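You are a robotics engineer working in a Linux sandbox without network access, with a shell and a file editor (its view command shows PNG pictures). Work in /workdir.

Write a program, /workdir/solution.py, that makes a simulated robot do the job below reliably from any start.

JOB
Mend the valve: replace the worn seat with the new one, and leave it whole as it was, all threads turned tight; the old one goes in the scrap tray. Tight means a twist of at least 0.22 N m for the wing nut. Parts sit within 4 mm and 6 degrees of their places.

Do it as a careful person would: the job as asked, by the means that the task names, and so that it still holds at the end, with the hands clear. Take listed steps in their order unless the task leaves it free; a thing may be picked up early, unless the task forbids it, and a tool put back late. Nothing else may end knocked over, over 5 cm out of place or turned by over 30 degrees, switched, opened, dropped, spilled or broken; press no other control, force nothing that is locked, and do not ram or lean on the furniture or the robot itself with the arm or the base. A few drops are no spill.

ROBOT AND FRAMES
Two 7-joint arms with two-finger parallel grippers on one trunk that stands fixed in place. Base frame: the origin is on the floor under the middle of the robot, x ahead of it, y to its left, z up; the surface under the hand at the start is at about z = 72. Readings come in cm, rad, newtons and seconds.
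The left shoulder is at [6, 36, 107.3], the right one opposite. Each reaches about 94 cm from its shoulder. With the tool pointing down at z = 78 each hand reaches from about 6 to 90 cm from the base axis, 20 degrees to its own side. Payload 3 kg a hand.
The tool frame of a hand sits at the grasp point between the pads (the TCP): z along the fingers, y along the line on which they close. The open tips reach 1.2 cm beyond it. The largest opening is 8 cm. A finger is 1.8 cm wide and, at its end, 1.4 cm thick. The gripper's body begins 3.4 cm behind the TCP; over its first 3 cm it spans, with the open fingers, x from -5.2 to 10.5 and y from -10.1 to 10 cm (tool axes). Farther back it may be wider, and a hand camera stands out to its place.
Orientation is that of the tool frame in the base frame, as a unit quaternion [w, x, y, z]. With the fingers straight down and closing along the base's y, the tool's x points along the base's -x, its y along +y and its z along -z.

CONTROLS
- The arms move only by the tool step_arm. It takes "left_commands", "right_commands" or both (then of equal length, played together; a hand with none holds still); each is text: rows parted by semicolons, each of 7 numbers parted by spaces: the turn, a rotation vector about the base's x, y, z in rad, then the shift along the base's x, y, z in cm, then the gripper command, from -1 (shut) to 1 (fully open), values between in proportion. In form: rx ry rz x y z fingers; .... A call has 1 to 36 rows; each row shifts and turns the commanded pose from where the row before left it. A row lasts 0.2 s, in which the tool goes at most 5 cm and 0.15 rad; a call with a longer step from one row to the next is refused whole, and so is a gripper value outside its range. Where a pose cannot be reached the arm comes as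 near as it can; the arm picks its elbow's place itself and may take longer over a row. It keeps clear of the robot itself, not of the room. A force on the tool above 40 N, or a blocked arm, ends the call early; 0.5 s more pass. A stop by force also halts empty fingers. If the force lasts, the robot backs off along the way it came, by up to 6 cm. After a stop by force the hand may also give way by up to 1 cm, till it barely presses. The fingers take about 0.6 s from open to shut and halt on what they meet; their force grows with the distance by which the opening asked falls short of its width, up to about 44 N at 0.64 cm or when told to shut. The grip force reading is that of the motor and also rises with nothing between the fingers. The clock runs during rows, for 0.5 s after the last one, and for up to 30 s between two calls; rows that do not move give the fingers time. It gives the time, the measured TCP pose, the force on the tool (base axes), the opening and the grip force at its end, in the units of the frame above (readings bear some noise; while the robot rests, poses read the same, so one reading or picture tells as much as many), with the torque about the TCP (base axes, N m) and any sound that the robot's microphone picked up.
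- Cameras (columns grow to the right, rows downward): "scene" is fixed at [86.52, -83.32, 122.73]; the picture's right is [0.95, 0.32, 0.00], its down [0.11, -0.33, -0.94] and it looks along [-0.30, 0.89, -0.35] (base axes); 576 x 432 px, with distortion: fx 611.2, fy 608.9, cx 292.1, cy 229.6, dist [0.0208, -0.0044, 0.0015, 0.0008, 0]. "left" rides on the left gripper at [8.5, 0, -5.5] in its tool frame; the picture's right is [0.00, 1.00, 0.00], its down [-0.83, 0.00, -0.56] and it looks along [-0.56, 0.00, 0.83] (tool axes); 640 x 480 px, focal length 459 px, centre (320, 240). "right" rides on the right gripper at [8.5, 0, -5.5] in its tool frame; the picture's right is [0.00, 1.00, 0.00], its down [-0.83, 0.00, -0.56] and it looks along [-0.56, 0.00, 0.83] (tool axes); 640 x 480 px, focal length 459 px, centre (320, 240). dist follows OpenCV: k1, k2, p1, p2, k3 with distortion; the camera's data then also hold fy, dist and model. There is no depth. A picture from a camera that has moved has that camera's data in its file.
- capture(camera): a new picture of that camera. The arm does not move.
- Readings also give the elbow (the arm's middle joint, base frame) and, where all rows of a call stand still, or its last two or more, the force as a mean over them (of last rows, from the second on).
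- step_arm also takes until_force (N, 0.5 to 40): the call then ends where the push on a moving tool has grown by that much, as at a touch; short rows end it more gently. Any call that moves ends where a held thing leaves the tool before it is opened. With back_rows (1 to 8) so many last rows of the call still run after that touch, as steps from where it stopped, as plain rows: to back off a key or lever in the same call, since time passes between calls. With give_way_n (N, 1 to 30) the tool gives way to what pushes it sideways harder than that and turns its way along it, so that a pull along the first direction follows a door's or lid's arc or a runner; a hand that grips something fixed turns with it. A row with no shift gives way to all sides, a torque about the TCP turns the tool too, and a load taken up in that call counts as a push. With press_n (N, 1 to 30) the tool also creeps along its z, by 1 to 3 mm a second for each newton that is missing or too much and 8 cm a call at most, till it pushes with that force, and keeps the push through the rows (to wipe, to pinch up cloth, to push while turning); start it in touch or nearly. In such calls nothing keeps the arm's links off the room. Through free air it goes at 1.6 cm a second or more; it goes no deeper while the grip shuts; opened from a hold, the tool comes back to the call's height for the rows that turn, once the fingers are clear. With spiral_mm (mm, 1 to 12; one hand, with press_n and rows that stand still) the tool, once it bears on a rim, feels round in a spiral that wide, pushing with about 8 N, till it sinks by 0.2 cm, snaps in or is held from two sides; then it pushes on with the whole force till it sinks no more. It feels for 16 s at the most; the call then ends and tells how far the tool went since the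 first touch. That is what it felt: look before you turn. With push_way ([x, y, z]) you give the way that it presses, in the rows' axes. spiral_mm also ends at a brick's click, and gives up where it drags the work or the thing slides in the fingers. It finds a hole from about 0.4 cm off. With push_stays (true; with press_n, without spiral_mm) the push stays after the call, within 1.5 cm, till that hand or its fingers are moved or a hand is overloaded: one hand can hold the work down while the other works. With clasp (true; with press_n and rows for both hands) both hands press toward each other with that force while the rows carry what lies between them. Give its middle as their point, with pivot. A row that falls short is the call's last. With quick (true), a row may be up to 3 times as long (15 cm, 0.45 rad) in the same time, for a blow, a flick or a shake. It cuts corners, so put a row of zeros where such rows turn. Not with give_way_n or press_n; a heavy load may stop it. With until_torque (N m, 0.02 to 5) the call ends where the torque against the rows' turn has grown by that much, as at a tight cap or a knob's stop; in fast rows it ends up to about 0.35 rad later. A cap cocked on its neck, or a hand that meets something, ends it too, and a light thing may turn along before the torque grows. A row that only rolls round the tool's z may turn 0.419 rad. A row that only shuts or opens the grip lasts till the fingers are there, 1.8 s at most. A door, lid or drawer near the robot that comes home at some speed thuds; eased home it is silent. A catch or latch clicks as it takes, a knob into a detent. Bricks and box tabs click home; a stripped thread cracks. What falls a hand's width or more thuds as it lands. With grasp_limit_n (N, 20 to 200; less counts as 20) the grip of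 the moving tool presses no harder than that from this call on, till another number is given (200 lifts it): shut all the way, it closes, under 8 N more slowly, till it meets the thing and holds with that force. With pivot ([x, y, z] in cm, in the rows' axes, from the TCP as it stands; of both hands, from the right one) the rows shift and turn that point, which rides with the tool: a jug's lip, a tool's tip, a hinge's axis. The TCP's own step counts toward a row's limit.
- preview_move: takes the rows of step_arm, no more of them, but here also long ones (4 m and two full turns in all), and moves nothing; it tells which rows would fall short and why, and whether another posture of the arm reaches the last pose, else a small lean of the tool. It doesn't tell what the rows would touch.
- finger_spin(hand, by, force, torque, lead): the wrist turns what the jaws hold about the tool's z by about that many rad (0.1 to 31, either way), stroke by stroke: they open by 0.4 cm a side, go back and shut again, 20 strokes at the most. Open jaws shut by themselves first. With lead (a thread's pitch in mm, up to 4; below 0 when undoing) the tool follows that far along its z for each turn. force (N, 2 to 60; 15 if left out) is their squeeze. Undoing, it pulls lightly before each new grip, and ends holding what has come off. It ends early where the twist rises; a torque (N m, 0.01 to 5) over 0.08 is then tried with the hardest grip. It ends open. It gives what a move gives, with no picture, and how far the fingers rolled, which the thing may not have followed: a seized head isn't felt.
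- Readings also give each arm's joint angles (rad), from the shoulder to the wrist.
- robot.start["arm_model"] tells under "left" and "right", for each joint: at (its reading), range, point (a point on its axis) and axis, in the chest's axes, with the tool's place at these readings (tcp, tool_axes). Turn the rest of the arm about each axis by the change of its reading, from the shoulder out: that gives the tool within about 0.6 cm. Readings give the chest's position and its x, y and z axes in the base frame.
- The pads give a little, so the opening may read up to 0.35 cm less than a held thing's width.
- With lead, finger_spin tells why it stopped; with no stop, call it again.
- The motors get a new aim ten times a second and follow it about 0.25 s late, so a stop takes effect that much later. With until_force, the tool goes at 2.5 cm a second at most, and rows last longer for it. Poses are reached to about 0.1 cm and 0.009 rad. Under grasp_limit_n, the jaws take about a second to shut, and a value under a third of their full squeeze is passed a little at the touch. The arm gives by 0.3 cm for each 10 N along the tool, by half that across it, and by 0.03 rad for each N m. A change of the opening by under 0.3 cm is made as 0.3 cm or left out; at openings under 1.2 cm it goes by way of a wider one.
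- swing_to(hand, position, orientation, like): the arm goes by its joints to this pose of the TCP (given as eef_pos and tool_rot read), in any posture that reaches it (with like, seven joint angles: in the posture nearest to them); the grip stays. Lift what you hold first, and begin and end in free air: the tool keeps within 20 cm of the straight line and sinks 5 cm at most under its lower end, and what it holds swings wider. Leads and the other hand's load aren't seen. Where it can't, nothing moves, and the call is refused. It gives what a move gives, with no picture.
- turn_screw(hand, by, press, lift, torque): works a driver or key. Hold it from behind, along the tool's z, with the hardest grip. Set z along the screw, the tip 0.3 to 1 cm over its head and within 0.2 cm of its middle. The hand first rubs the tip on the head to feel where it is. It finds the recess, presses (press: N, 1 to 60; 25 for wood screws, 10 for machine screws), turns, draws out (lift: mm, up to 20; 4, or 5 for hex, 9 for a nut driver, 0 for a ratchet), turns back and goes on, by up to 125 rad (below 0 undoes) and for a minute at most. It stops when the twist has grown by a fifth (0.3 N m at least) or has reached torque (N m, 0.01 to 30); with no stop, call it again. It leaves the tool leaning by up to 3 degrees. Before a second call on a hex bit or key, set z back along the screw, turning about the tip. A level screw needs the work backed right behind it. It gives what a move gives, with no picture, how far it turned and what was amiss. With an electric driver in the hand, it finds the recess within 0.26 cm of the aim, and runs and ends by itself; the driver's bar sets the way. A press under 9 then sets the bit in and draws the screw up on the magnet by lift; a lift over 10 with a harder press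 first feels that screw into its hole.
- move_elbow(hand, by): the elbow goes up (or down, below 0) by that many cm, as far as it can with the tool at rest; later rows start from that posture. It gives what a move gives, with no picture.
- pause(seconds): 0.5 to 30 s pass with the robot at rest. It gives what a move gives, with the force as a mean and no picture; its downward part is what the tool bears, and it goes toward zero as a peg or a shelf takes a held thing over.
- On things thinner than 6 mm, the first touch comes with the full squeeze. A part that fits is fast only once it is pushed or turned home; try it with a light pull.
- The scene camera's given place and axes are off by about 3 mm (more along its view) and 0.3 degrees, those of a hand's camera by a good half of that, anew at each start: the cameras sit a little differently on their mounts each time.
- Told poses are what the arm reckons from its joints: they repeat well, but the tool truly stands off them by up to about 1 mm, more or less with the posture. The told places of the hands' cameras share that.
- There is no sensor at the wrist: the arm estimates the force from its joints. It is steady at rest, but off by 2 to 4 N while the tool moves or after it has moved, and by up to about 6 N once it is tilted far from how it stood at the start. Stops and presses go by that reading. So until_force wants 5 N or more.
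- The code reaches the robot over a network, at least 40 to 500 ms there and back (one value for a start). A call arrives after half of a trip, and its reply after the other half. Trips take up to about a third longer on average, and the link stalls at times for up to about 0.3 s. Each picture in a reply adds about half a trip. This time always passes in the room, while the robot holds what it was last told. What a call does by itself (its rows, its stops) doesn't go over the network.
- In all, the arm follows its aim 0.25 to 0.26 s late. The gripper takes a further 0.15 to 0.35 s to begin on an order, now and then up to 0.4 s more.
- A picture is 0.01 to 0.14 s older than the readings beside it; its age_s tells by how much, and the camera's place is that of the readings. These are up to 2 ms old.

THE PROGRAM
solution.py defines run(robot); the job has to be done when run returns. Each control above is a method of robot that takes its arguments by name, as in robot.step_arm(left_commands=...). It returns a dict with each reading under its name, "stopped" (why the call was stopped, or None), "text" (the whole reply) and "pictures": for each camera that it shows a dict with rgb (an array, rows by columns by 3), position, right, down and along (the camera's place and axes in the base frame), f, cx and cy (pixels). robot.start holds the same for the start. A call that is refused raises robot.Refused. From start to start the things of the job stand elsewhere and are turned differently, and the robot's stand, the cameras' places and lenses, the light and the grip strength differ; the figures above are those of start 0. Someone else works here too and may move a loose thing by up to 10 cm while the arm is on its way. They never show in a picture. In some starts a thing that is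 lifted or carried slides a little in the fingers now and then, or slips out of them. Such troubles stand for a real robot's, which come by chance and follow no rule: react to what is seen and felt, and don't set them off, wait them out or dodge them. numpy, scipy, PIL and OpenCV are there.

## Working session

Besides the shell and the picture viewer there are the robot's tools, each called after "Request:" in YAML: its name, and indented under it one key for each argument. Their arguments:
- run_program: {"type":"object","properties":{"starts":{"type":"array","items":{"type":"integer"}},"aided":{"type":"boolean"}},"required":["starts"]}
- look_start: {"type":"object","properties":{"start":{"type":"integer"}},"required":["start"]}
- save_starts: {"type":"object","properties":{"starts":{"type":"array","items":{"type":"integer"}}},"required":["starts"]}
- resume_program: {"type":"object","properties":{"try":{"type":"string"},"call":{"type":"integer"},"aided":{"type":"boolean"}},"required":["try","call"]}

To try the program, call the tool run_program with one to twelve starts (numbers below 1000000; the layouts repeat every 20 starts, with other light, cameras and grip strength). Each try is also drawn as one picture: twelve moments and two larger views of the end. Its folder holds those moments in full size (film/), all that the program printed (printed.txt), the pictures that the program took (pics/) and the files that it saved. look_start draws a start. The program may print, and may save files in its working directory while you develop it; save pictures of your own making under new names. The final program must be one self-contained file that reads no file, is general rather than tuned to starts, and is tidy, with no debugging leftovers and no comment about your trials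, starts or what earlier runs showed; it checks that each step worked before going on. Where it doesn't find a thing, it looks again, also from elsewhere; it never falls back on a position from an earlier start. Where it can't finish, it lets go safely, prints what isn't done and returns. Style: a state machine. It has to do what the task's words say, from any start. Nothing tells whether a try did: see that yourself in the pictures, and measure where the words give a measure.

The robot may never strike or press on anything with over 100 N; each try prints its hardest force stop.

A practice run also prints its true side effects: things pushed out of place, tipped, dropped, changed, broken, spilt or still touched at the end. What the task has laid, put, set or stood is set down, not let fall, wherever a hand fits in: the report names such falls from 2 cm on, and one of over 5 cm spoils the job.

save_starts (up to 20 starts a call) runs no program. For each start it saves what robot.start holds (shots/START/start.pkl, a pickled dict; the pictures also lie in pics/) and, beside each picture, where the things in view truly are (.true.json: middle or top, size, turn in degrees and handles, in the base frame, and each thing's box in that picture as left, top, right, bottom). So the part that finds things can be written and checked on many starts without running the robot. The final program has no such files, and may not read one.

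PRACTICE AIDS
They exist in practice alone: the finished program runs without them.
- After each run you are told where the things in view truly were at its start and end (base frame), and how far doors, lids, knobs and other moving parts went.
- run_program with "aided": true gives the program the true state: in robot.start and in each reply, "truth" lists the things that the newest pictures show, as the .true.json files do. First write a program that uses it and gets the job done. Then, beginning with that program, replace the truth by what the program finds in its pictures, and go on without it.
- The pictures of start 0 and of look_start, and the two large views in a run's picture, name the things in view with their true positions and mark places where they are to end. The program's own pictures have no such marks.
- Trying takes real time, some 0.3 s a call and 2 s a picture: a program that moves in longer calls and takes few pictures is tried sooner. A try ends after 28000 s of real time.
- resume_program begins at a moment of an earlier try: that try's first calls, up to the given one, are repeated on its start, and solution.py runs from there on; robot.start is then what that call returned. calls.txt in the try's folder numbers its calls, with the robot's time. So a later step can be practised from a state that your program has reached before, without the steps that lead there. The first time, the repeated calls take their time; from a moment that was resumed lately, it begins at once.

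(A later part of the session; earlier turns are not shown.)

```bash
cd /workdir && cat src/30_vision.py
```

```text
# ------------------------------------------------------------------------------------ vision

CAMERA_DOUBT = vec(0.2, 0.2, 0.3, 0.004, 0.004, 0.004)
ON_BENCH = vec(0.4, 0.4, 0.05, 0.0, 0.0, 0.15)
ON_VALVE = vec(0.2, 0.2, 0.04, 0.03, 0.03, 0.05)
IN_FINGERS = vec(0.3, 0.1, 0.3, 0.04, 0.12, 0.2)
ASKEW = vec(0.5, 0.5, 0.5, 0.2, 0.2, 0.2)
FAR = (10, 10, 7, 7, 5, 5, 3, 2, 2)


def sample(image, px):
    """Image values at pixel positions of any array shape."""
    flat = np.asarray(px, np.float32).reshape(-1, 2)
    padded = np.zeros((len(flat) // 1000 + 1, 1000, 2), np.float32)
    padded.reshape(-1, 2)[:len(flat)] = flat
    values = cv2.remap(image, padded, None, cv2.INTER_LINEAR, borderMode=cv2.BORDER_REPLICATE)
    return values.reshape((-1,) + image.shape[2:])[:len(flat)].reshape(px.shape[:-1] + image.shape[2:])


def paint_maps(image):
    """How much each pixel looks like each paint, once the picture's colour cast is taken out."""
    image = image + 6
    some = image[::6, ::6].reshape(-1, 3)
    pale = some.min(1) / some.max(1)
    white = np.median(unit(some[pale >= np.median(pale)]), 0)
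    hue, strength, _ = cv2.split(cv2.cvtColor((image / white).astype(np.float32), cv2.COLOR_RGB2HSV))
    maps = [np.clip((0.55 - strength) / 0.2, 0, 1)]
    for middle, span, least in ((38, 19, 0.35), (358, 18, 0.2), (215, 28, 0.3)):
        maps.append(np.clip((strength - least) / 0.15, 0, 1) * (np.abs(wrap(hue - middle, 360)) < span))
    return np.dstack(maps).astype(np.float32)


class Shot:
    """One picture with its camera. A hand camera's told place is corrected by the hand's calibration."""

    def __init__(self, picture, hand=None):
        self.told = Pose(picture["position"], Rotation.from_matrix(
            np.column_stack([picture["right"], picture["down"], picture["along"]])).as_matrix())
        self.focal = vec(picture["f"], picture.get("fy", picture["f"]))
        self.centre = vec(picture["cx"], picture["cy"]) - 0.5
        self.dist = picture.get("dist")
        self.hand = hand
        self.fingers = [(finger_shape(hand.width), hand.pose)] if hand else []
        self.image = cv2.GaussianBlur(np.asarray(picture["rgb"], np.float32), (0, 0), 0.8)
        self.size = vec(*self.image.shape[1::-1])
        self.paints = paint_maps(self.image)
        self.gain = 1 / (cv2.GaussianBlur(self.image.mean(2), (0, 0), 4) + 0.3 * self.image.mean())
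        gx, gy = (cv2.Sobel(self.image, cv2.CV_32F, *d) / 8 * self.gain[..., None] for d in ((1, 0), (0, 1)))
        self.tensor = np.dstack([(gx * gx - gy * gy).mean(2), (2 * gx * gy).mean(2), (gx * gx + gy * gy).mean(2)])
        self.faint = max(0.012, 3.0 * math.sqrt(np.quantile(self.tensor[::4, ::4, 2], 0.35)))

    @property
    def camera(self):
        return self.told * self.hand.calibration if self.hand else self.told

    def project(self, points):
        q = self.camera.back(points)
        xy = q[..., :2] / np.maximum(q[..., 2:], 1e-3)
        if self.dist is not None:
            r2 = np.minimum(np.sum(xy ** 2, -1, keepdims=True), 2.0)
            xy = xy * (1 + self.dist[0] * r2 + self.dist[1] * r2 ** 2)
        return np.clip(self.centre + self.focal * xy, -1e4, 1e4)

    def on_plane(self, px, z):
        """Where the rays of these pixels meet the level z."""
        camera = self.camera
        xy = (np.asarray(px, float) - self.centre) / self.focal
        ray = np.concatenate([xy, np.ones(xy.shape[:-1] + (1,))], -1) @ camera.R.T
        return camera.p + ray * ((z - camera.p[2]) / np.minimum(ray[..., 2:], -1e-3))

    def inside(self, px, margin=4):
        return np.all((px > margin) & (px < self.size - 1 - margin), -1)

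    def sees(self, points, others=()):
        """Which points lie in the picture with neither the fingers nor the other (shape, pose) pairs in front."""
        shown = self.inside(self.project(points))
        eye = self.camera.p
        for shape, pose in list(others) + self.fingers:
            if shown.any():
                shown[shown] = ~shape.hides(pose.back(points[shown]), pose.back(eye))
        return shown

    def outline(self, shape, pose, others=()):
        """The edge points in view, their pixels, their normals there, and the share of the outline that they are."""
        points, tangents = shape.outline(pose.back(self.camera.p))
        points, tangents = pose(points), tangents @ pose.R.T
        shown = self.sees(points, others)
        points, px = points[shown], self.project(points[shown])
        normals = unit(self.project(points + 0.01 * tangents[shown]) - px)[:, ::-1] * (1, -1)
        return points, px, normals, shown.sum() / max(len(shown), 1)

    def without(self, bodies):
        """Blot out the edges that these (shape, pose) pairs account for."""
        known = np.zeros(self.tensor.shape[:2], np.uint8)
        for shape, pose in bodies:
            points, px, normals, _ = self.outline(shape, pose, bodies)
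            halves = 0.6 * shape.gap * self.focal[0] / self.camera.back(points)[:, 2:] * normals[:, ::-1] * (1, -1)
            cv2.polylines(known, np.rint(np.stack([px - halves, px + halves], 1)).astype(np.int32), False, 1, 4)
        self.tensor[known > 0] = 0
        return self

    def skin(self, shape, pose, others=()):
        """Some skin points in view whose paint is known, and that paint."""
        chosen = np.flatnonzero(shape.paints != ANY)
        chosen = chosen[::len(chosen) // 200 + 1]
        points = pose(shape.skin[chosen])
        shown = self.sees(points, [(shape, pose)] + list(others))
        return points[shown], shape.paints[chosen[shown]]

    def agreement(self, px, normals, tensor=None):
        """0 to 1 for each pixel: how clearly an edge with that normal runs there."""
        t = sample(self.tensor if tensor is None else tensor, px)
        nx, ny = normals[..., 0], normals[..., 1]
        match = np.clip((t[..., 0] * (nx * nx - ny * ny) + t[..., 1] * 2 * nx * ny) / (t[..., 2] + 1e-9), 0, 1)
        return match * match * match * t[..., 2] / (t[..., 2] + self.faint ** 2)

    def likeness(self, points, paints):
        """0 to 1: how well the colours at these points agree with the paint that agrees least."""
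        seen = sample(self.paints, self.project(points))
        shares = [seen[..., paints == p, p].mean(-1) for p in np.unique(paints) if np.sum(paints == p) > 3]
        return np.clip(np.min(shares, 0) / 0.55, 0.1, 1) if shares else np.ones(points.shape[:-2])

    def nearest_edges(self, px, normals, reach):
        """Offset along each normal to the likeliest edge within reach, and a weight for it."""
        steps = np.arange(-reach - 1, reach + 1.01, 0.5)
        line = px[:, None] + steps[:, None] * normals[:, None]
        beside = (normals[:, ::-1] * (1.2, -1.2))[:, None]
        profile = sum(sample(self.image, line + k * beside) for k in (-1, 0, 1)) / 3
        slope = np.sqrt(np.mean((profile[:, 2:] - profile[:, :-2]) ** 2, -1)) * sample(self.gain, px)[:, None]
        before, here, after = slope[:, :-2], slope[:, 1:-1], slope[:, 2:]
        steps = steps[2:-2]
        merit = np.sqrt(here) * np.exp(-0.9 * (steps / reach) ** 2) * ((here >= before) & (here > after))
        best = np.arange(len(px)), merit.argmax(1)
        before, here, after = before[best], here[best], after[best]
        offset = steps[best[1]] + 0.25 * np.clip((after - before) / np.maximum(2 * here - before - after, 1e-9), -1, 1)
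        return offset, (merit[best] > 0) * here ** 2 / (here ** 2 + (2 * self.faint) ** 2)


class Fit:
    """A pose, and how well the pictures bear it out (0 to 1)."""

    def __init__(self, pose=None, score=0.0):
        self.pose, self.score = pose, score


def best_of(fits):
    return max(fits, key=lambda fit: fit.score, default=Fit())


def buried(shape, pose, others):
    """Whether much of the shape would be inside the other bodies."""
    points = pose(shape.skin[::len(shape.skin) // 60 + 1])
    return np.any([other.hides(at.back(points), at.back(points + 0.001)) for other, at in others], 0).mean() > 0.4


def judge(shots, shape, pose, others=()):
    if buried(shape, pose, others):
        return Fit(pose)
    total = count = in_view = 0.0
    for shot in shots:
        _, px, normals, share = shot.outline(shape, pose, others)
        marks = np.max([shot.agreement(px + k * normals, normals) for k in (-0.7, 0, 0.7)], 0)
        total += marks.sum() * shot.likeness(*shot.skin(shape, pose, others))
        count += len(px)
        in_view += share
    return Fit(pose, total / (count + 5) * min(1.0, in_view / 0.4))


def refine(shots, shape, pose, spread, others=(), axes=np.eye(3), about=None, reaches=(5, 3, 2, 2), hand=None):
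    """Fit the pose of a shape to the edges in the shots.

    spread is the doubt in shift and turn along the given axes. With a hand, the mounting
    error of its camera is fitted along with the pose.
    """
    about = pose.back(pose.p if about is None else about)
    spread = np.maximum(np.concatenate([spread, CAMERA_DOUBT * (hand is not None)]), 1e-6)
    total = np.zeros(12)
    if hand:
        total[6:] = np.concatenate([hand.calibration.p, rotvec(hand.calibration.R)])
    for reach in reaches:
        centre = pose(about)
        rows, offsets, weights = [], [], []
        for shot in shots:
            points, px, normals, _ = shot.outline(shape, pose, others)
            offset, weight = shot.nearest_edges(px, normals, reach)
            camera = shot.camera
            q = camera.back(points)
            n = normals * shot.focal / q[:, 2:]
            local = np.column_stack([n, -np.sum(n * q[:, :2], 1) / q[:, 2]])
            pull = local @ camera.R.T
            rows.append(np.hstack([pull @ axes, np.cross(points - centre, pull) @ axes, -local, -np.cross(q, local)]))
            offsets.append(offset)
            weights.append(weight)
        rows, offsets, weights = np.vstack(rows), np.concatenate(offsets), np.concatenate(weights)
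        step = np.zeros(12)
        for scale in (reach / 2, reach / 3, reach / 4, reach / 4):
            w = 0.15 * weights / (1 + ((offsets - rows @ step) / scale) ** 2)
            step = np.linalg.solve(rows.T @ (rows * w[:, None]) + np.diag(spread ** -2),
                                   rows.T @ (w * offsets) - total / spread ** 2)
        total += step
        pose = pose.turned(axes @ step[3:6], centre).shifted(axes @ step[:3])
        if hand:
            hand.calibration = hand.calibration * Pose(step[6:9], turn(step[9:]))
    return judge(shots, shape, pose, others)


def grid(step, *spans):
    """Shifts that fill the room from minus to plus each of the spans."""
    shifts = np.zeros((1, 3))
    for span in spans:
        shares = np.linspace(-1, 1, 2 * max(1, round(np.linalg.norm(span) / step)) + 1)
        shifts = (shifts[:, None] + np.outer(shares, span)).reshape(-1, 3)
    return shifts


def square(step, half):
    return grid(step, vec(half, 0, 0), vec(0, half, 0))


def sweep(shots, shape, poses, shifts, step, others=(), keep=3):
    """The few best of these poses, each tried at all the shifts: first by a few edge points, then by many."""
    blurs = [0.45 * step * shot.focal[0] / np.linalg.norm(poses[0].p - shot.camera.p) for shot in shots]
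    tensors = [cv2.GaussianBlur(shot.tensor, (0, 0), min(blur, 6.0)) for shot, blur in zip(shots, blurs)]
    fits = []
    for pose in poses:
        outlines = [shot.outline(shape, pose, others) for shot in shots]
        share = min(outline[3] for outline in outlines)
        if share < 0.15:
            continue
        left = shifts
        for count, survivors in ((16, min(len(shifts) // 20, 1500)), (120, 40))[len(shifts) * len(poses) < 100000:]:
            marks = np.zeros(len(left))
            for shot, tensor, (points, _, normals, _) in zip(shots, tensors, outlines):
                every = len(points) // count + 1
                px = shot.project(points[::every] + left[:, None])
                marks += (shot.agreement(px, normals[::every], tensor) * shot.inside(px, 1)).mean(1)
            top = np.argsort(-marks)[:survivors]
            left, marks = left[top], marks[top] * min(1.0, share / 0.4)
        skin, paints = shots[0].skin(shape, pose, others)
        marks *= shots[0].likeness(skin + left[:, None], paints)
        for _ in range(2):
            best = marks.argmax()
            fits.append(Fit(pose.shifted(left[best]), marks[best]))
            marks[np.linalg.norm(left - left[best], axis=1) < 2 * step] = 0
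    return [fit.pose for fit in sorted(fits, key=lambda fit: -fit.score)[:keep]]


def turns_of(shape, pose, step):
    """The pose turned about the vertical, in steps that move the shape's rim by about twice so much."""
    period, radius = (shape.period, shape.radius) if pose.tilt < 0.2 else (2 * PI, max(shape.radius, shape.height / 2))
    count = max(1, round(period * radius / (2 * step)))
    return [pose.turned(UP * k * period / count, shape.middle(pose)) for k in range(count)]


def toppled(shape, point, step):
    """All the poses in which the shape may lie at this point."""
    slants = [turn((tilt, 0, 0)) @ turn(UP * roll) for tilt, roll in shape.tumbles]
    return [pose for R in slants for pose in turns_of(shape, shape.resting(R, point), step)]


def clues(shot, shape, near, within, others, most):
    """Places on the level of near where the picture shows the shape's paint or, if it is grey, any edges."""
    mask = shot.tensor[..., 2] > (2 * shot.faint) ** 2 if shape.cue == GREY else shot.paints[..., shape.cue] > 0.5
    px = np.argwhere(mask[::2, ::2])[:, ::-1] * 2
    px = px[shot.sees(shot.on_plane(px, near[2]), others)]
    points = shot.on_plane(px, near[2] + shape.skin[shape.paints == shape.cue, 2].mean())
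    points = points[np.hypot(*(points - near)[:, :2].T) < within]
    for _ in range(most):
        if len(points) < 12:
            return
        some = points[::len(points) // 300 + 1]
        close = np.linalg.norm(some[:, None] - some, axis=2) < 1.3 * shape.radius
        middle = some[close[close.sum(1).argmax()]].mean(0)
        yield vec(*middle[:2], near[2])
        points = points[np.linalg.norm(points - middle, axis=1) > 1.2 * shape.radius]


def search(shots, shape, near, within, others=(), enough=0.55, fallen=False):
    """The best fit of a shape that stands, or has fallen over, on the level of near and within so much of it."""
    step = 0.15 + 0.035 * shape.radius
    shifts = square(step, 1.0 + 0.6 * shape.radius + 1.5 * fallen)
    best = Fit()
    for shot in shots:
        for place in clues(shot, shape, near, within, others, 10 if shape.cue == GREY else 4):
            poses = toppled(shape, place, step) if fallen else turns_of(shape, Pose(place), step)
            for pose in sweep([shot], shape, poses, shifts, step, others):
                fit = refine([shot], shape, pose, ASKEW * (1, 1, 0.1, 1, 1, 1) if fallen else ON_BENCH, others)
                fit.score *= min(1.0, 0.15 + shot.outline(shape, fit.pose, others)[3])
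                best = best_of([best, fit])
            if best.score > enough:
                return best
    return best


def search_heap(shots, shape, near, height, others, enough):
    """The best fit, in pictures from several sides, of a shape that rests anyhow up to so high over near."""
    step = 0.24 + 0.015 * shape.radius
    shifts = grid(step, vec(5.5, 0, 0), vec(0, 5.5, 0), UP * height / 2)
    upright = turns_of(shape, near.shifted(UP * height / 2), step)
    upright = [pose for pose in upright if abs(wrap(pose.yaw - near.yaw, PI)) * shape.radius < 4]
    leaning = [[pose.turned(out * min(0.25, 0.85 / shape.radius) * k, pose.p) for pose in upright for out in ring(2 + 4 * k)]
               for k in (1, 2)]
    best = Fit()
    for poses in (upright, leaning[0], toppled(shape, upright[0].p, step), leaning[1]):
        if poses and best.score < enough:
            best = best_of([best] + [refine(shots, shape, pose, ASKEW, others, reaches=FAR)
                                     for pose in sweep(shots, shape, poses, shifts, step, keep=8)])
    return best


def search_propped(shots, shape, near, others):
    """The best fit, in pictures from several sides, of a shape that rests on the level of near at any slant."""
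    step = 0.24 + 0.015 * shape.radius
    slopes = np.arange(0, 1.3, 2.8 * step / shape.radius) if shape.period == PI else [0.0]
    rolls = np.arange(-PI * (shape.period == PI), PI, 2.4 * step / max(shape.skin[:, 1].max(), shape.height / 2))
    slants = [shape.resting(turn((0, slope, 0)) @ turn((roll, 0, 0)), near) for slope in slopes for roll in rolls]
    poses = [pose for slant in slants if 0.2 < slant.tilt < 2.0 or shape.radius < 4 for pose in turns_of(shape, slant, step)]
    return best_of(refine(shots, shape, pose, ASKEW, others, reaches=FAR)
                   for pose in sweep(shots, shape, poses, square(step, 6 + 0.4 * shape.radius), step, keep=30))


def search_leaflet(shots, shape, near, others):
    """The best fit of the leaflet, whose foot is one of the long straight edges on the bench."""
    feet = []
    for shot in shots:
        lines = cv2.createLineSegmentDetector().detect(shot.image.mean(2).astype(np.uint8))[0]
        for px in [] if lines is None else lines.reshape(-1, 2, 2):
            a, b = shot.on_plane(px, near[2])
            if apart(a, b) > 5 and apart(*px) > 50 and apart((a + b) / 2, near) < 42:
                feet.append((apart(*px), shot, a, b))
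    fits = []
    for _, shot, a, b in sorted(feet, key=lambda foot: -foot[0])[:40]:
        along = unit(b - a) * np.sign(np.cross(b - a, a - near)[2])
        if abs(np.cross(along, a - near)[2]) > 5:
            poses = [Pose.upright((a + b) / 2 + k * along, bearing(along)) for k in (-16, -8, 0, 8, 16)]
            for pose in sweep([shot], shape, poses, grid(0.4, 4 * along, 0.4 * np.cross(UP, along)), 0.4, others, keep=1):
                fits.append(refine([shot], shape, pose, ON_BENCH, others, reaches=(5, 3)))
    fits.sort(key=lambda fit: -fit.score)
    return best_of(refine(shots, shape, fit.pose, ON_BENCH, others) for fit in fits[:6])
```

```bash
cd /workdir && cat src/40_hand.py src/50_bench.py
```

```text
# --------------------------------------------------------------------------------------- hands

TIP = 1.19
HAND_BLOCKS = np.array([
    ((-2.5, -10.2, -6.0), (2.5, 10.2, -3.4)), ((-3.2, -10.4, -10.5), (3.2, 10.4, -6.0)),
    ((-5.3, -2.2, -8.1), (-3.0, 2.2, -4.1)), ((7.0, -1.4, -8.3), (10.8, 1.4, -4.6)),
    ((2.0, -0.7, -10.0), (8.0, 0.7, -6.2)), ((-4.6, -9.0, -16.0), (4.6, 9.0, -10.0)),
    ((-5.0, -5.0, -29.0), (5.0, 5.0, -15.0))])
EYE, GAZE = vec(8.5, 0, -5.5), vec(-0.487, 0, 0.873)


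class Trouble(Exception):
    """A step did not work out as it should. After so many tries, it is given up."""

    tries = 7


class Missing(Trouble):
    """A long search has come to nothing."""

    tries = 2


class Lost(Trouble):
    """The part is no longer between the fingers."""


def attitude(heading, pitch=0.0, cant=0.0):
    """Fingers down and the camera looking toward heading; pitch tips the fingers that way too, and cant to the side."""
    return turn(UP * heading) @ turn((cant, -pitch, 0)) @ np.diag([-1.0, 1.0, -1.0])


def heading_of(tool):
    return bearing(-tool.R[:, 0])


def viewpoint(target, height, heading, pitch=0.0):
    """The tool pose that has the camera so high over the target, with that in the clear part of the picture."""
    R = attitude(heading, pitch)
    return Pose(target - R @ (EYE - height / (R[2] @ GAZE) * GAZE), R)


def underside(tool):
    """The level of the lowest corner of the hand, without its fingers."""
    return tool.p[2] + np.min(HAND_BLOCKS * tool.R[2], 1).sum(1).min()


def gap_to_blocks(points, blocks):
    outside = np.maximum(np.maximum(blocks[:, 0] - points[:, None], points[:, None] - blocks[:, 1]), 0)
    return math.sqrt(np.min(np.einsum("pbk,pbk->pb", outside, outside), initial=100.0))


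class Hand:
    """One arm. pose is where the tool is, aim where it has been sent, and hold the held part's pose in the tool."""

    def __init__(self, robot, side):
        self.robot, self.side = robot, side
        self.mirror = 1 if side == "right" else -1
        model = robot.start["arm_model"][side]
        joints = np.array(model["point"])
        self.shoulder = vec(*robot.start["chest position"]) + joints[1] @ np.array(robot.start["chest axes"])
        self.span = np.linalg.norm(joints[3] - joints[1]) + np.linalg.norm(joints[5] - joints[3])
        reach = vec(*model["tcp"]) - joints[5]
        self.length = abs(reach @ model["axis"][6])
        self.offset = math.sqrt(reach @ reach - self.length ** 2)
        self.roll_middle, self.roll_play = np.mean(model["range"][6]), np.ptp(model["range"][6]) / 2
        self.calibration = Pose()
        self.part = self.hold = None
        self._read(robot.start)
        self.aim, self.opening = self.pose, min(self.width, 8.0)

    def _read(self, reply):
        def reading(name):
            return np.array(reply[f"{self.side}_{name}"], float)

        self.pose = Pose(reading("eef_pos"), Rotation.from_quat(np.roll(reading("tool_rot"), -1)).as_matrix())
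        self.width, self.twist = float(reading("grip_width")), reading("moment")[2]
        if self.part:
            self.part.pose = self.pose * self.hold

    def look(self):
        return Shot(self.robot.capture(camera=self.side)["pictures"][self.side], self)

    def wrist(self, tool):
        """The wrist's middle for this tool pose, with x pointing from the tool's axis back to the arm."""
        along = tool.R[:, 2]
        top = tool.p - self.length * along
        across = unit(np.cross(along, self.shoulder - top))
        inward = np.cross(across, along)
        return Pose(top + self.offset * inward, np.column_stack([inward, across, along]))

    def roll(self, tool):
        """How far the last joint is from the middle of its range; it grows with the heading."""
        x, y, _ = self.wrist(tool).R[:, 0] @ tool.R
        return wrap(math.atan2(y, x) + self.mirror * self.roll_middle)

    def spare_reach(self, tool):
        return self.span - np.linalg.norm(self.wrist(tool).p - self.shoulder)

    def within_reach(self, path):
        """The path, drawn toward the shoulder wherever the arm is too short for it."""
        return [tool.shifted(unit((self.shoulder - tool.p) * (1, 1, 0)) * 1.1 * max(0.3 - self.spare_reach(tool), 0))
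                for tool in path]

    def straightness(self, tool):
        """1 if the fingers point straight away from the shoulder, -1 if at it."""
        return unit(tool.p - self.shoulder) @ tool.R[:, 2]

    def reaches(self, tool):
        return (self.spare_reach(tool) > 0.4 and abs(self.roll(tool)) < self.roll_play - 0.3
                and apart(tool.p, self.shoulder) > 28 and self.straightness(tool) < 0.9)

    def clearance(self, tool, opening, cloud, level_z):
        """The least room between the hand at this pose and the points or the bench. Its very tips are left out."""
        fingers = np.array([((-1.1, opening / 2, z0), (1.1, opening / 2 + thick, z1))
                            for z0, z1, thick in ((0, 0.6, 1.9), (-1, 0, 2.4), (-3.4, -1, 2.8))])
        cloud = cloud[(cloud[:, 2] > tool.p[2] - 5) & (np.linalg.norm(cloud - tool((0, 0, -10)), axis=1) < 28)]
        wrist = self.wrist(tool)
        local, round_wrist = tool.back(cloud), wrist.back(cloud)
        near = local[np.linalg.norm(local[:, :2], axis=1) < 15]
        return min(gap_to_blocks(near, HAND_BLOCKS),
                   gap_to_blocks(np.column_stack([near[:, 0], np.abs(near[:, 1]), near[:, 2]]), fingers),
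                   np.maximum(np.hypot(*round_wrist[:, ::2].T) - 5.3, np.abs(round_wrist[:, 1]) - 10).min(initial=10.0),
                   underside(tool) - level_z, wrist.p[2] - 6.5 - 10 * abs(wrist.R[2, 1]) - level_z)

    def route(self, start, goal, stride=3.0, swing=0.14):
        """Poses, one for each row, from start to goal; the tool turns the way that the wrist can go."""
        spin = self.roll(goal) - self.roll(start) + wrap(bearing(goal.p - self.shoulder) - bearing(start.p - self.shoulder))
        spin += wrap(heading_of(goal) - heading_of(start) - spin)
        lean = rotvec(turn(-UP * spin) @ goal.R @ start.R.T)
        rows = math.ceil(max(np.linalg.norm(goal.p - start.p) / stride, (abs(spin) + np.linalg.norm(lean)) / swing, 1))
        return [Pose(start.p + t * (goal.p - start.p), turn(UP * spin * t) @ turn(lean * t) @ start.R)
                for t in np.arange(1, rows + 1) / rows]

    def play(self, path, openings=None, **until):
        """Lead the tool through the poses. Returns why it was stopped on the way, if it was."""
        openings = openings or [self.opening] * len(path)
        stopped = None
        for first in range(0, len(path), 36):
            poses = [self.aim] + path[first:first + 36]
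            rows = [(*rotvec(b.R @ a.R.T), *(b.p - a.p), opening / 4 - 1)
                    for a, b, opening in zip(poses, poses[1:], openings[first:])]
            text = "; ".join(" ".join(f"{value:.5f}" for value in row) for row in rows)
            reply = self.robot.step_arm(**{f"{self.side}_commands": text}, **until)
            self._read(reply)
            self.aim, self.opening, stopped = poses[-1], openings[first + len(rows) - 1], reply["stopped"]
            if stopped:
                self.aim = self._nearest_on(poses)
                break
        if self.part and abs(self.width - self.part.width) > 0.4:
            self._read(self.robot.pause(seconds=1.0))
            if self.width < 0.15:
                raise Lost(f"the {self.part.name} slipped out of the fingers")
        return stopped

    def _nearest_on(self, poses):
        """Where a stopped move leaves the aim: on its way, as far along as the tool got."""
        def step(a, b):
            return np.concatenate([b.p - a.p, 10 * rotvec(b.R @ a.R.T)])

        options = []
        for a, b in zip(poses, poses[1:]):
            way, got = step(a, b), step(a, self.pose)
            part = way * np.clip(way @ got / (way @ way + 1e-9), 0, 1)
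            options.append((np.linalg.norm(got - part), Pose(a.p + part[:3], turn(part[3:] / 10) @ a.R)))
        miss, aim = min(options, key=lambda option: option[0])
        return aim if miss < 0.5 else self.pose

    def trust_reading(self, share=0.5):
        """With no load on the tool, what it is off by is an error of the aim."""
        self.aim = self.aim.turned(share * rotvec(self.pose.R @ self.aim.R.T), self.aim.p)
        self.aim = self.aim.shifted(share * (self.pose.p - self.aim.p))

    def follow(self, path, opening=None):
        """Go along a path through free air, and make sure that the tool got to its end."""
        stopped = self.play(path, None if opening is None else [opening] * len(path))
        if stopped or np.linalg.norm(self.pose.p - self.aim.p) > 1.0:
            self.aim = self.aim if stopped else self.pose
            raise Trouble(f"the {self.side} hand did not get through ({stopped or 'out of reach'})")
        self.trust_reading()

    def move(self, goal, stride=3.0):
        self.follow(self.route(self.aim, goal, stride))

    def settle(self, goal):
        """Move to a pose close by, unless the tool is there to a hair."""
        for _ in range(3):
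            if np.linalg.norm(self.pose.p - goal.p) > 0.12 or np.linalg.norm(rotvec(self.pose.R @ goal.R.T)) > 0.015:
                self.move(goal, 2.0)

    def feel(self, goal, force=6.0, gently=0.0):
        """Go to the goal, the last stretch gently. True if something stopped the tool."""
        way = goal.p - self.aim.p
        slow = goal.shifted(-unit(way) * min(gently, np.linalg.norm(way)))
        path = self.route(self.aim, slow, 0.48) + (self.route(slow, goal, 0.12) if gently else [])
        return bool(self.play(path, until_force=force))

    def rise(self, by, force=15.0):
        return self.feel(self.aim.shifted(UP * by), force)

    def grip(self, opening):
        self.play([self.aim] * 2, [opening] * 2)


# --------------------------------------------------------------------------------------- bench

BENCH_GUESS = 72.0
CELL, CELLS = 0.5, 161
PITCHES, STEEP_PITCHES = (0.0, 0.2, -0.2, 0.35, -0.35, -0.5, -0.6), (0.45, -0.75)
CANTS = (0.14, -0.14, 0.26, -0.26)
HEADINGS = np.arange(36) * PI / 18


class Bench:
    """What is known of the valve and of all that stands around it, and where a hand has room."""

    def __init__(self):
        self.valve = Thing("valve", body_shape())
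        self.tray = Thing("scrap tray", tray_shape())
        self.leaflet = Thing("leaflet", leaflet_shape())
        self.worn = Part("worn seat", [seat_shape(GREY)], (0, 0, 4.5), Way(1.42, 4.1))
        self.new = Part("new seat", [seat_shape(BLUE), flipped_seat_shape()], (0, 0, 4.5), Way(1.42, 4.1))
        self.new.place = "bench"
        self.cover = Part("cover", [cover_shape()], (0, 0, 10.3), Way(3.5, 3.5, LENGTHWAYS), Way(3.5, 3.5))
        self.nuts = [Nut("first wing nut", -1), Nut("second wing nut", 1)]
        self.stack = [Part("poppet", [poppet_shape()], (0, 0, 5.3), Way(4.6, 1.15), Way(2.9, 1.15), Way(1.1, 3.35),
                           Way(3.2, 6.35, UP), Way(4.2, 1.15, None, 0.8)),
                      Part("barrel", [barrel_shape()], (0, 0, 4.5), Way(4.6, 5.5), Way(2.5, 4.95, UP)),
                      Part("stem guide", [guide_shape(), guide_shape(flipped=True)], (0, 0, 9.0), Way(1.87, 5.5)),
                      self.cover] + self.nuts
        self.parts = [self.worn, self.new] + self.stack
        self.whole = body_shape()
        for part in self.stack[1:4]:
            self.whole.stack(part.shape, part.home.p[2])
        self.bare, self.shunned = np.zeros((2, CELLS, CELLS), bool)
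        self.ignored = []

    @property
    def level(self):
        return self.valve.pose.p[2] if self.valve.pose else BENCH_GUESS

    @property
    def cells(self):
        """A square grid of points on the bench, round the valve."""
        steps = (np.arange(CELLS) - CELLS // 2) * CELL
        return self.valve.pose(np.dstack([*np.meshgrid(steps, steps, indexing="ij"), np.zeros((CELLS, CELLS))]))

    def things(self, *but):
        return [thing for thing in [self.valve, self.tray, self.leaflet] + self.parts
                if thing.pose and thing not in [*but, *self.ignored]]

    def bodies(self, *but):
        return [(thing.shape, thing.pose) for thing in self.things(*but)]

    def cloud(self, *but):
        return np.vstack([pose(shape.skin) for shape, pose in self.bodies(*but)] + [np.zeros((0, 3))])

    def top(self, point, within, *but):
        """The highest level that anything reaches within so much of the point."""
        cloud = self.cloud(*but)
        return cloud[np.hypot(*(cloud - point)[:, :2].T) < within, 2].max(initial=self.level)

    def home(self, part):
        return self.valve.pose * part.home

    def is_home(self, part):
        off = part.pose.p - self.home(part).p
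        return math.hypot(*off[:2]) < 0.33 and abs(off[2]) < 0.25 and part.pose.tilt < 0.08

    def on_stud(self, part):
        off = part.pose.p - self.home(part).p
        return isinstance(part, Nut) and math.hypot(*off[:2]) < 0.33 and -0.3 < off[2] < THREAD + 0.3 and part.pose.tilt < 0.2

    def place_of(self, part):
        """Where a part counts as being that has been found again."""
        height = part.shape.lowest(part.pose) - self.level
        if self.is_home(part) and not isinstance(part, Nut):
            return "valve"
        if part is self.worn and self.in_tray(part.shape.middle(part.pose)) and height < 1.0:
            return "tray"
        return "bench" if abs(height) < 0.35 and part.pose.tilt < 0.1 else "askew"

    def crowds_valve(self, part):
        """Whether the part stands on the bench so close to the valve that building it up would wall the part in."""
        u, v, _ = np.abs(self.valve.pose.back(part.pose.p))
        return part.place == "bench" and math.hypot(max(u - 8, 0), max(v - 3, 0)) < 7

    def place_valve(self, pose):
        """Take the valve, still whole, to stand there, and all else to stand on the same level."""
        for thing in self.things(self.valve):
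            thing.pose = thing.pose.shifted(UP * (pose.p[2] - self.level))
        self.valve.pose = pose
        for part in self.parts:
            if part.place == "valve":
                part.pose = Pose(self.home(part).p, part.pose.R if part.pose and part in self.nuts else pose.R)

    def in_tray(self, point):
        return bool(self.tray.pose and np.all(np.abs(self.tray.pose.back(point)[:2]) < (4.7, 5.7)))

    def cells_in(self, shot):
        """Which cells the picture shows, which of all look grey in it, and their pixels."""
        seen = shot.sees(self.cells.reshape(-1, 3), self.bodies()).reshape(CELLS, CELLS)
        px = shot.project(self.cells)
        return ndimage.binary_erosion(seen, iterations=2), sample(shot.paints, px)[..., GREY] > 0.5, px

    def map_bare(self, shots):
        """Mark the cells that show as plain bench, with no edge between them and the valve."""
        plain, marked = np.zeros((2, CELLS, CELLS), bool)
        for shot in shots:
            seen, grey, px = self.cells_in(shot)
            shade = cv2.medianBlur(np.log(sample(cv2.GaussianBlur(shot.image, (0, 0), 2), px) + 12), 3)
            slope = np.sqrt(sum(cv2.Sobel(shade, cv2.CV_32F, *d) ** 2 for d in ((1, 0), (0, 1))).mean(2)) / 8
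            even = grey & (slope < 0.03)
            plain |= seen & even
            marked |= seen & ~even
        labels, _ = ndimage.label(ndimage.binary_erosion(plain & ~marked, iterations=2))
        beside = labels[np.linalg.norm(self.cells - self.valve.pose.p, axis=2) < 13]
        self.bare = ndimage.binary_dilation(np.isin(labels, beside[beside > 0]), iterations=2)

    def clutter(self, shot, part, pose):
        """The cells under and round the part at this pose where the picture shows colour or sharp edges."""
        seen, grey, px = self.cells_in(shot)
        sharp = sample(cv2.dilate(shot.tensor[..., 2], np.ones((9, 9))), px) > max(0.045, 2 * shot.faint) ** 2
        return self.under(part, pose) & self.bare & ~self.shunned & seen & (sharp | ~grey)

    def under(self, part, pose):
        cells = np.zeros_like(self.bare)
        cells[self.cell_of(pose(part.shape.skin))] = True
        return ndimage.binary_dilation(cells, iterations=4)

    def cell_of(self, points):
        index = np.rint(self.valve.pose.back(points)[..., :2] / CELL).astype(int) + CELLS // 2
        return tuple(np.moveaxis(index.clip(0, CELLS - 1), -1, 0))

    def spots(self, part):
        """Poses on the bare bench with room for the part, the handiest first."""
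        clear = np.ones_like(self.bare)
        clear[self.cell_of(self.cloud(part))] = False
        edge = ndimage.distance_transform_edt(self.bare) * CELL
        room = np.minimum(edge + 1.5, ndimage.distance_transform_edt(clear) * CELL)
        places = self.cells[::3, ::3][room[::3, ::3] > 3]
        cost = 0.1 * np.linalg.norm(places - self.valve.pose.p, axis=1) + 0.3 * np.maximum(8 - edge[self.cell_of(places)], 0)
        cost += 0.06 * np.linalg.norm(places - part.pose.p, axis=1)
        if part.shape.height > 4:
            for thing in (self.new, self.tray):
                if thing.pose and thing is not part:
                    cost += 0.4 * np.maximum(14 - np.linalg.norm(places - thing.pose.p, axis=1), 0)
        found = []
        for yaw in self.valve.pose.yaw + np.arange(6) * PI / 6 if part is self.cover else [part.pose.yaw]:
            covered = self.cell_of(places[:, None] + Pose.upright((0, 0, 0), yaw)(part.shape.skin[::7]))
            least = room[covered].min(1)
            costs = cost + 0.6 * np.maximum((10 if part.fallen else 5.5) - least, 0) + 20 * self.shunned[covered].any(1)
            found += [(c, p, yaw) for c, r, p in zip(costs, least, places) if r > 2.0]
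        return [Pose.upright(p, yaw) for _, p, yaw in sorted(found, key=lambda spot: spot[0])]

    def strain(self, hand, tool, opening, cloud):
        """How awkward it is for the hand to come down to this pose; infinite if it cannot."""
        room = 2.5
        for rise in (0, 2, 5, 9):
            raised = tool.shifted(UP * rise)
            if room < 0.3 or not hand.reaches(raised):
                return math.inf
            room = min(room, hand.clearance(raised, opening, cloud, self.level))
        return (1.5 * (2.5 - room) + 0.4 * abs(hand.roll(tool) - hand.roll(hand.aim))
                + 0.5 * max(2.5 - hand.spare_reach(tool), 0) + max(abs(hand.roll(tool)) + PI - tool.tilt - 2.0, 0)
                + 5 * max(abs(hand.straightness(tool) - 0.5) - 0.2, 0))

    def grasps(self, hand, part, pitch, cant=0.0):
        """Tool poses that take the part at this slant, each with its strain, the easiest first."""
        if abs(cant) * part.width > 0.6:
            return []
        cloud, point = self.cloud(part), part.pose((0, 0, part.grip))
        dip = TIP + (0.05 if part.fallen else 0.23) + abs(cant) * (part.opening / 2 + 0.7)
        point[2] = max(point[2], part.shape.lowest(part.pose) + dip)
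        point[2] += max(TIP * math.cos(pitch) + abs(math.sin(pitch)) - TIP, 0)
        line = part.pose.R @ (UP if part.jaw is None else part.jaw)
        any_heading = part.jaw is None or part.makeshift
        options = []
        for heading in bearing(line) + (HEADINGS if any_heading else vec(PI / 2, -PI / 2)):
            tool = Pose(point, attitude(heading, pitch, cant))
            skew = (math.asin if part.jaw is None else math.acos)(min(abs(tool.R[:, 1] @ line), 1))
            if skew < part.play:
                lean = self.stance(part, tool.inverse() * part.pose, Pose(UP * self.level)).tilt
                risk = 10 * skew + 3 * lean + 25 * max(lean - part.shape.steady, 0)
                options.append((self.strain(hand, tool, part.opening, cloud) + risk, tool))
        return feasible(options)

    def stance(self, part, hold, spot):
        """How to let go of a part on the spot: as nearly upright as keeps the hand off the bench, or else lying."""
        axis = unit(np.cross(UP, (spot * hold.inverse()).R[:, 2]))
        tips = [(x, y * (part.opening / 2 + 1.4), TIP) for x in (-0.9, 0.9) for y in (-1, 1)]
        options = []
        for lean in [*np.arange(0, part.shape.steady, 0.05), *sorted(tilt for tilt, _ in part.shape.tumbles)]:
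            pose = part.shape.resting(turn(axis * lean) @ spot.R, spot.p)
            tool = pose * hold.inverse()
            lack = spot.p[2] - min(underside(tool) - 0.6, tool(tips)[:, 2].min() + 0.3)
            options.append((max(lack, 0) + max(tool.R[2, 2] + 0.4, 0), pose))
            if not options[-1][0]:
                break
        return feasible(options)[0][1]

    def hooks(self, hand, part):
        """Tool poses that put the edge of one wide open finger into the part's bore, the easiest first."""
        cloud, options = self.cloud(part), []
        for pitch, way, side, heading in itertools.product((0.25, 0.35, 0.5), (-1, 1), (-1, 1), HEADINGS):
            R = attitude(heading, way * pitch)
            edge = part.pose.p + UP * (part.shape.height - 0.4) - 0.45 * way * level(heading)
            tool = Pose(edge - R @ vec(0.9 * way, 4.7 * side, TIP), R)
            options.append((self.strain(hand, tool, 8.0, cloud), tool))
        return feasible(options)

    def drags(self, hand, part, tool):
        """Shifts that bring the hooked part along a free way to where it can be grasped, the best first."""
        cloud, start, options = self.cloud(part), part.pose, []
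        low = cloud[cloud[:, 2] < self.level + part.shape.height + 0.5]
        for out in ring(16):
            for length in np.arange(1.5, 10, 1.5) if out @ unit(tool.R[:, 2] * (1, 1, 0)) < 0.3 else ():
                shift = out * length
                if (np.hypot(*(low - start.p - shift)[:, :2].T).min() < part.shape.radius + 0.4
                        or self.strain(hand, tool.shifted(shift), 8.0, cloud) == math.inf):
                    break
                part.pose = start.shifted(shift)
                ease = [strain + 3 * abs(pitch) for pitch in PITCHES for strain, _ in self.grasps(hand, part, pitch)[:1]]
                options.append((min(ease, default=20 + apart(part.pose.p, hand.shoulder)) + 0.1 * length, shift))
        part.pose = start
        return feasible(options)

    def placings(self, hand, part, hold, target, period):
        """Poses of the part that match the target up to turns by period, each with its strain, the easiest first.

        The valve's own parts rather stay turned as they were.
        """
        cloud, own = self.cloud(part), part in self.stack[:4]
        spins = np.arange(0, 2 * PI - 0.01, period) if period else HEADINGS
        poses = [target.turned(UP * spin, target.p) for spin in spins]
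        return feasible((self.strain(hand, pose * hold.inverse(), part.opening, cloud) + 2.0 * bool(own and spin), pose)
                        for pose, spin in zip(poses, spins))

    def room_along(self, hand, path, opening):
        """The least room that the hand and its load have along the path."""
        cloud = self.cloud(hand.part)
        room = math.inf
        for tool in path:
            room = min(room, hand.clearance(tool, opening, cloud, self.level) - 0.6)
            if hand.part:
                skin, pose = hand.part.shape.skin, tool * hand.hold
                room = min(room, gap_to_blocks(pose.back(cloud), np.array([(skin.min(0), skin.max(0))])),
                           pose(skin)[:, 2].min() - self.level - 2.0)
            if room < 1.2:
                break
        return room

    def travel(self, hand, goal, opening=None):
        """Bring the hand to the goal: straight if the way is free, else over the top of things and down behind them."""
        start, widest = hand.aim, max(hand.opening, opening or 0, hand.width)

        def path(*stops):
            return hand.within_reach([tool for a, b in zip(stops, stops[1:]) for tool in hand.route(a, b)])

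        def free(a, b):
            return self.room_along(hand, hand.within_reach([a]) + path(a, b), widest) >= 1.2

        if free(start, goal):
            return hand.follow(path(start, goal), opening)
        for z in max(start.p[2], goal.p[2]) + np.arange(0, 36, 1.5):
            up, over = (pose.shifted(UP * (z - pose.p[2])) for pose in (start, goal))
            if free(up, over):
                break
        brink = next((tool for tool in hand.route(up, over) if free(tool, goal)), over)
        hand.follow(path(start, up, brink, goal), opening)


def feasible(options):
    return sorted((option for option in options if option[0] < math.inf), key=lambda option: option[0])
```

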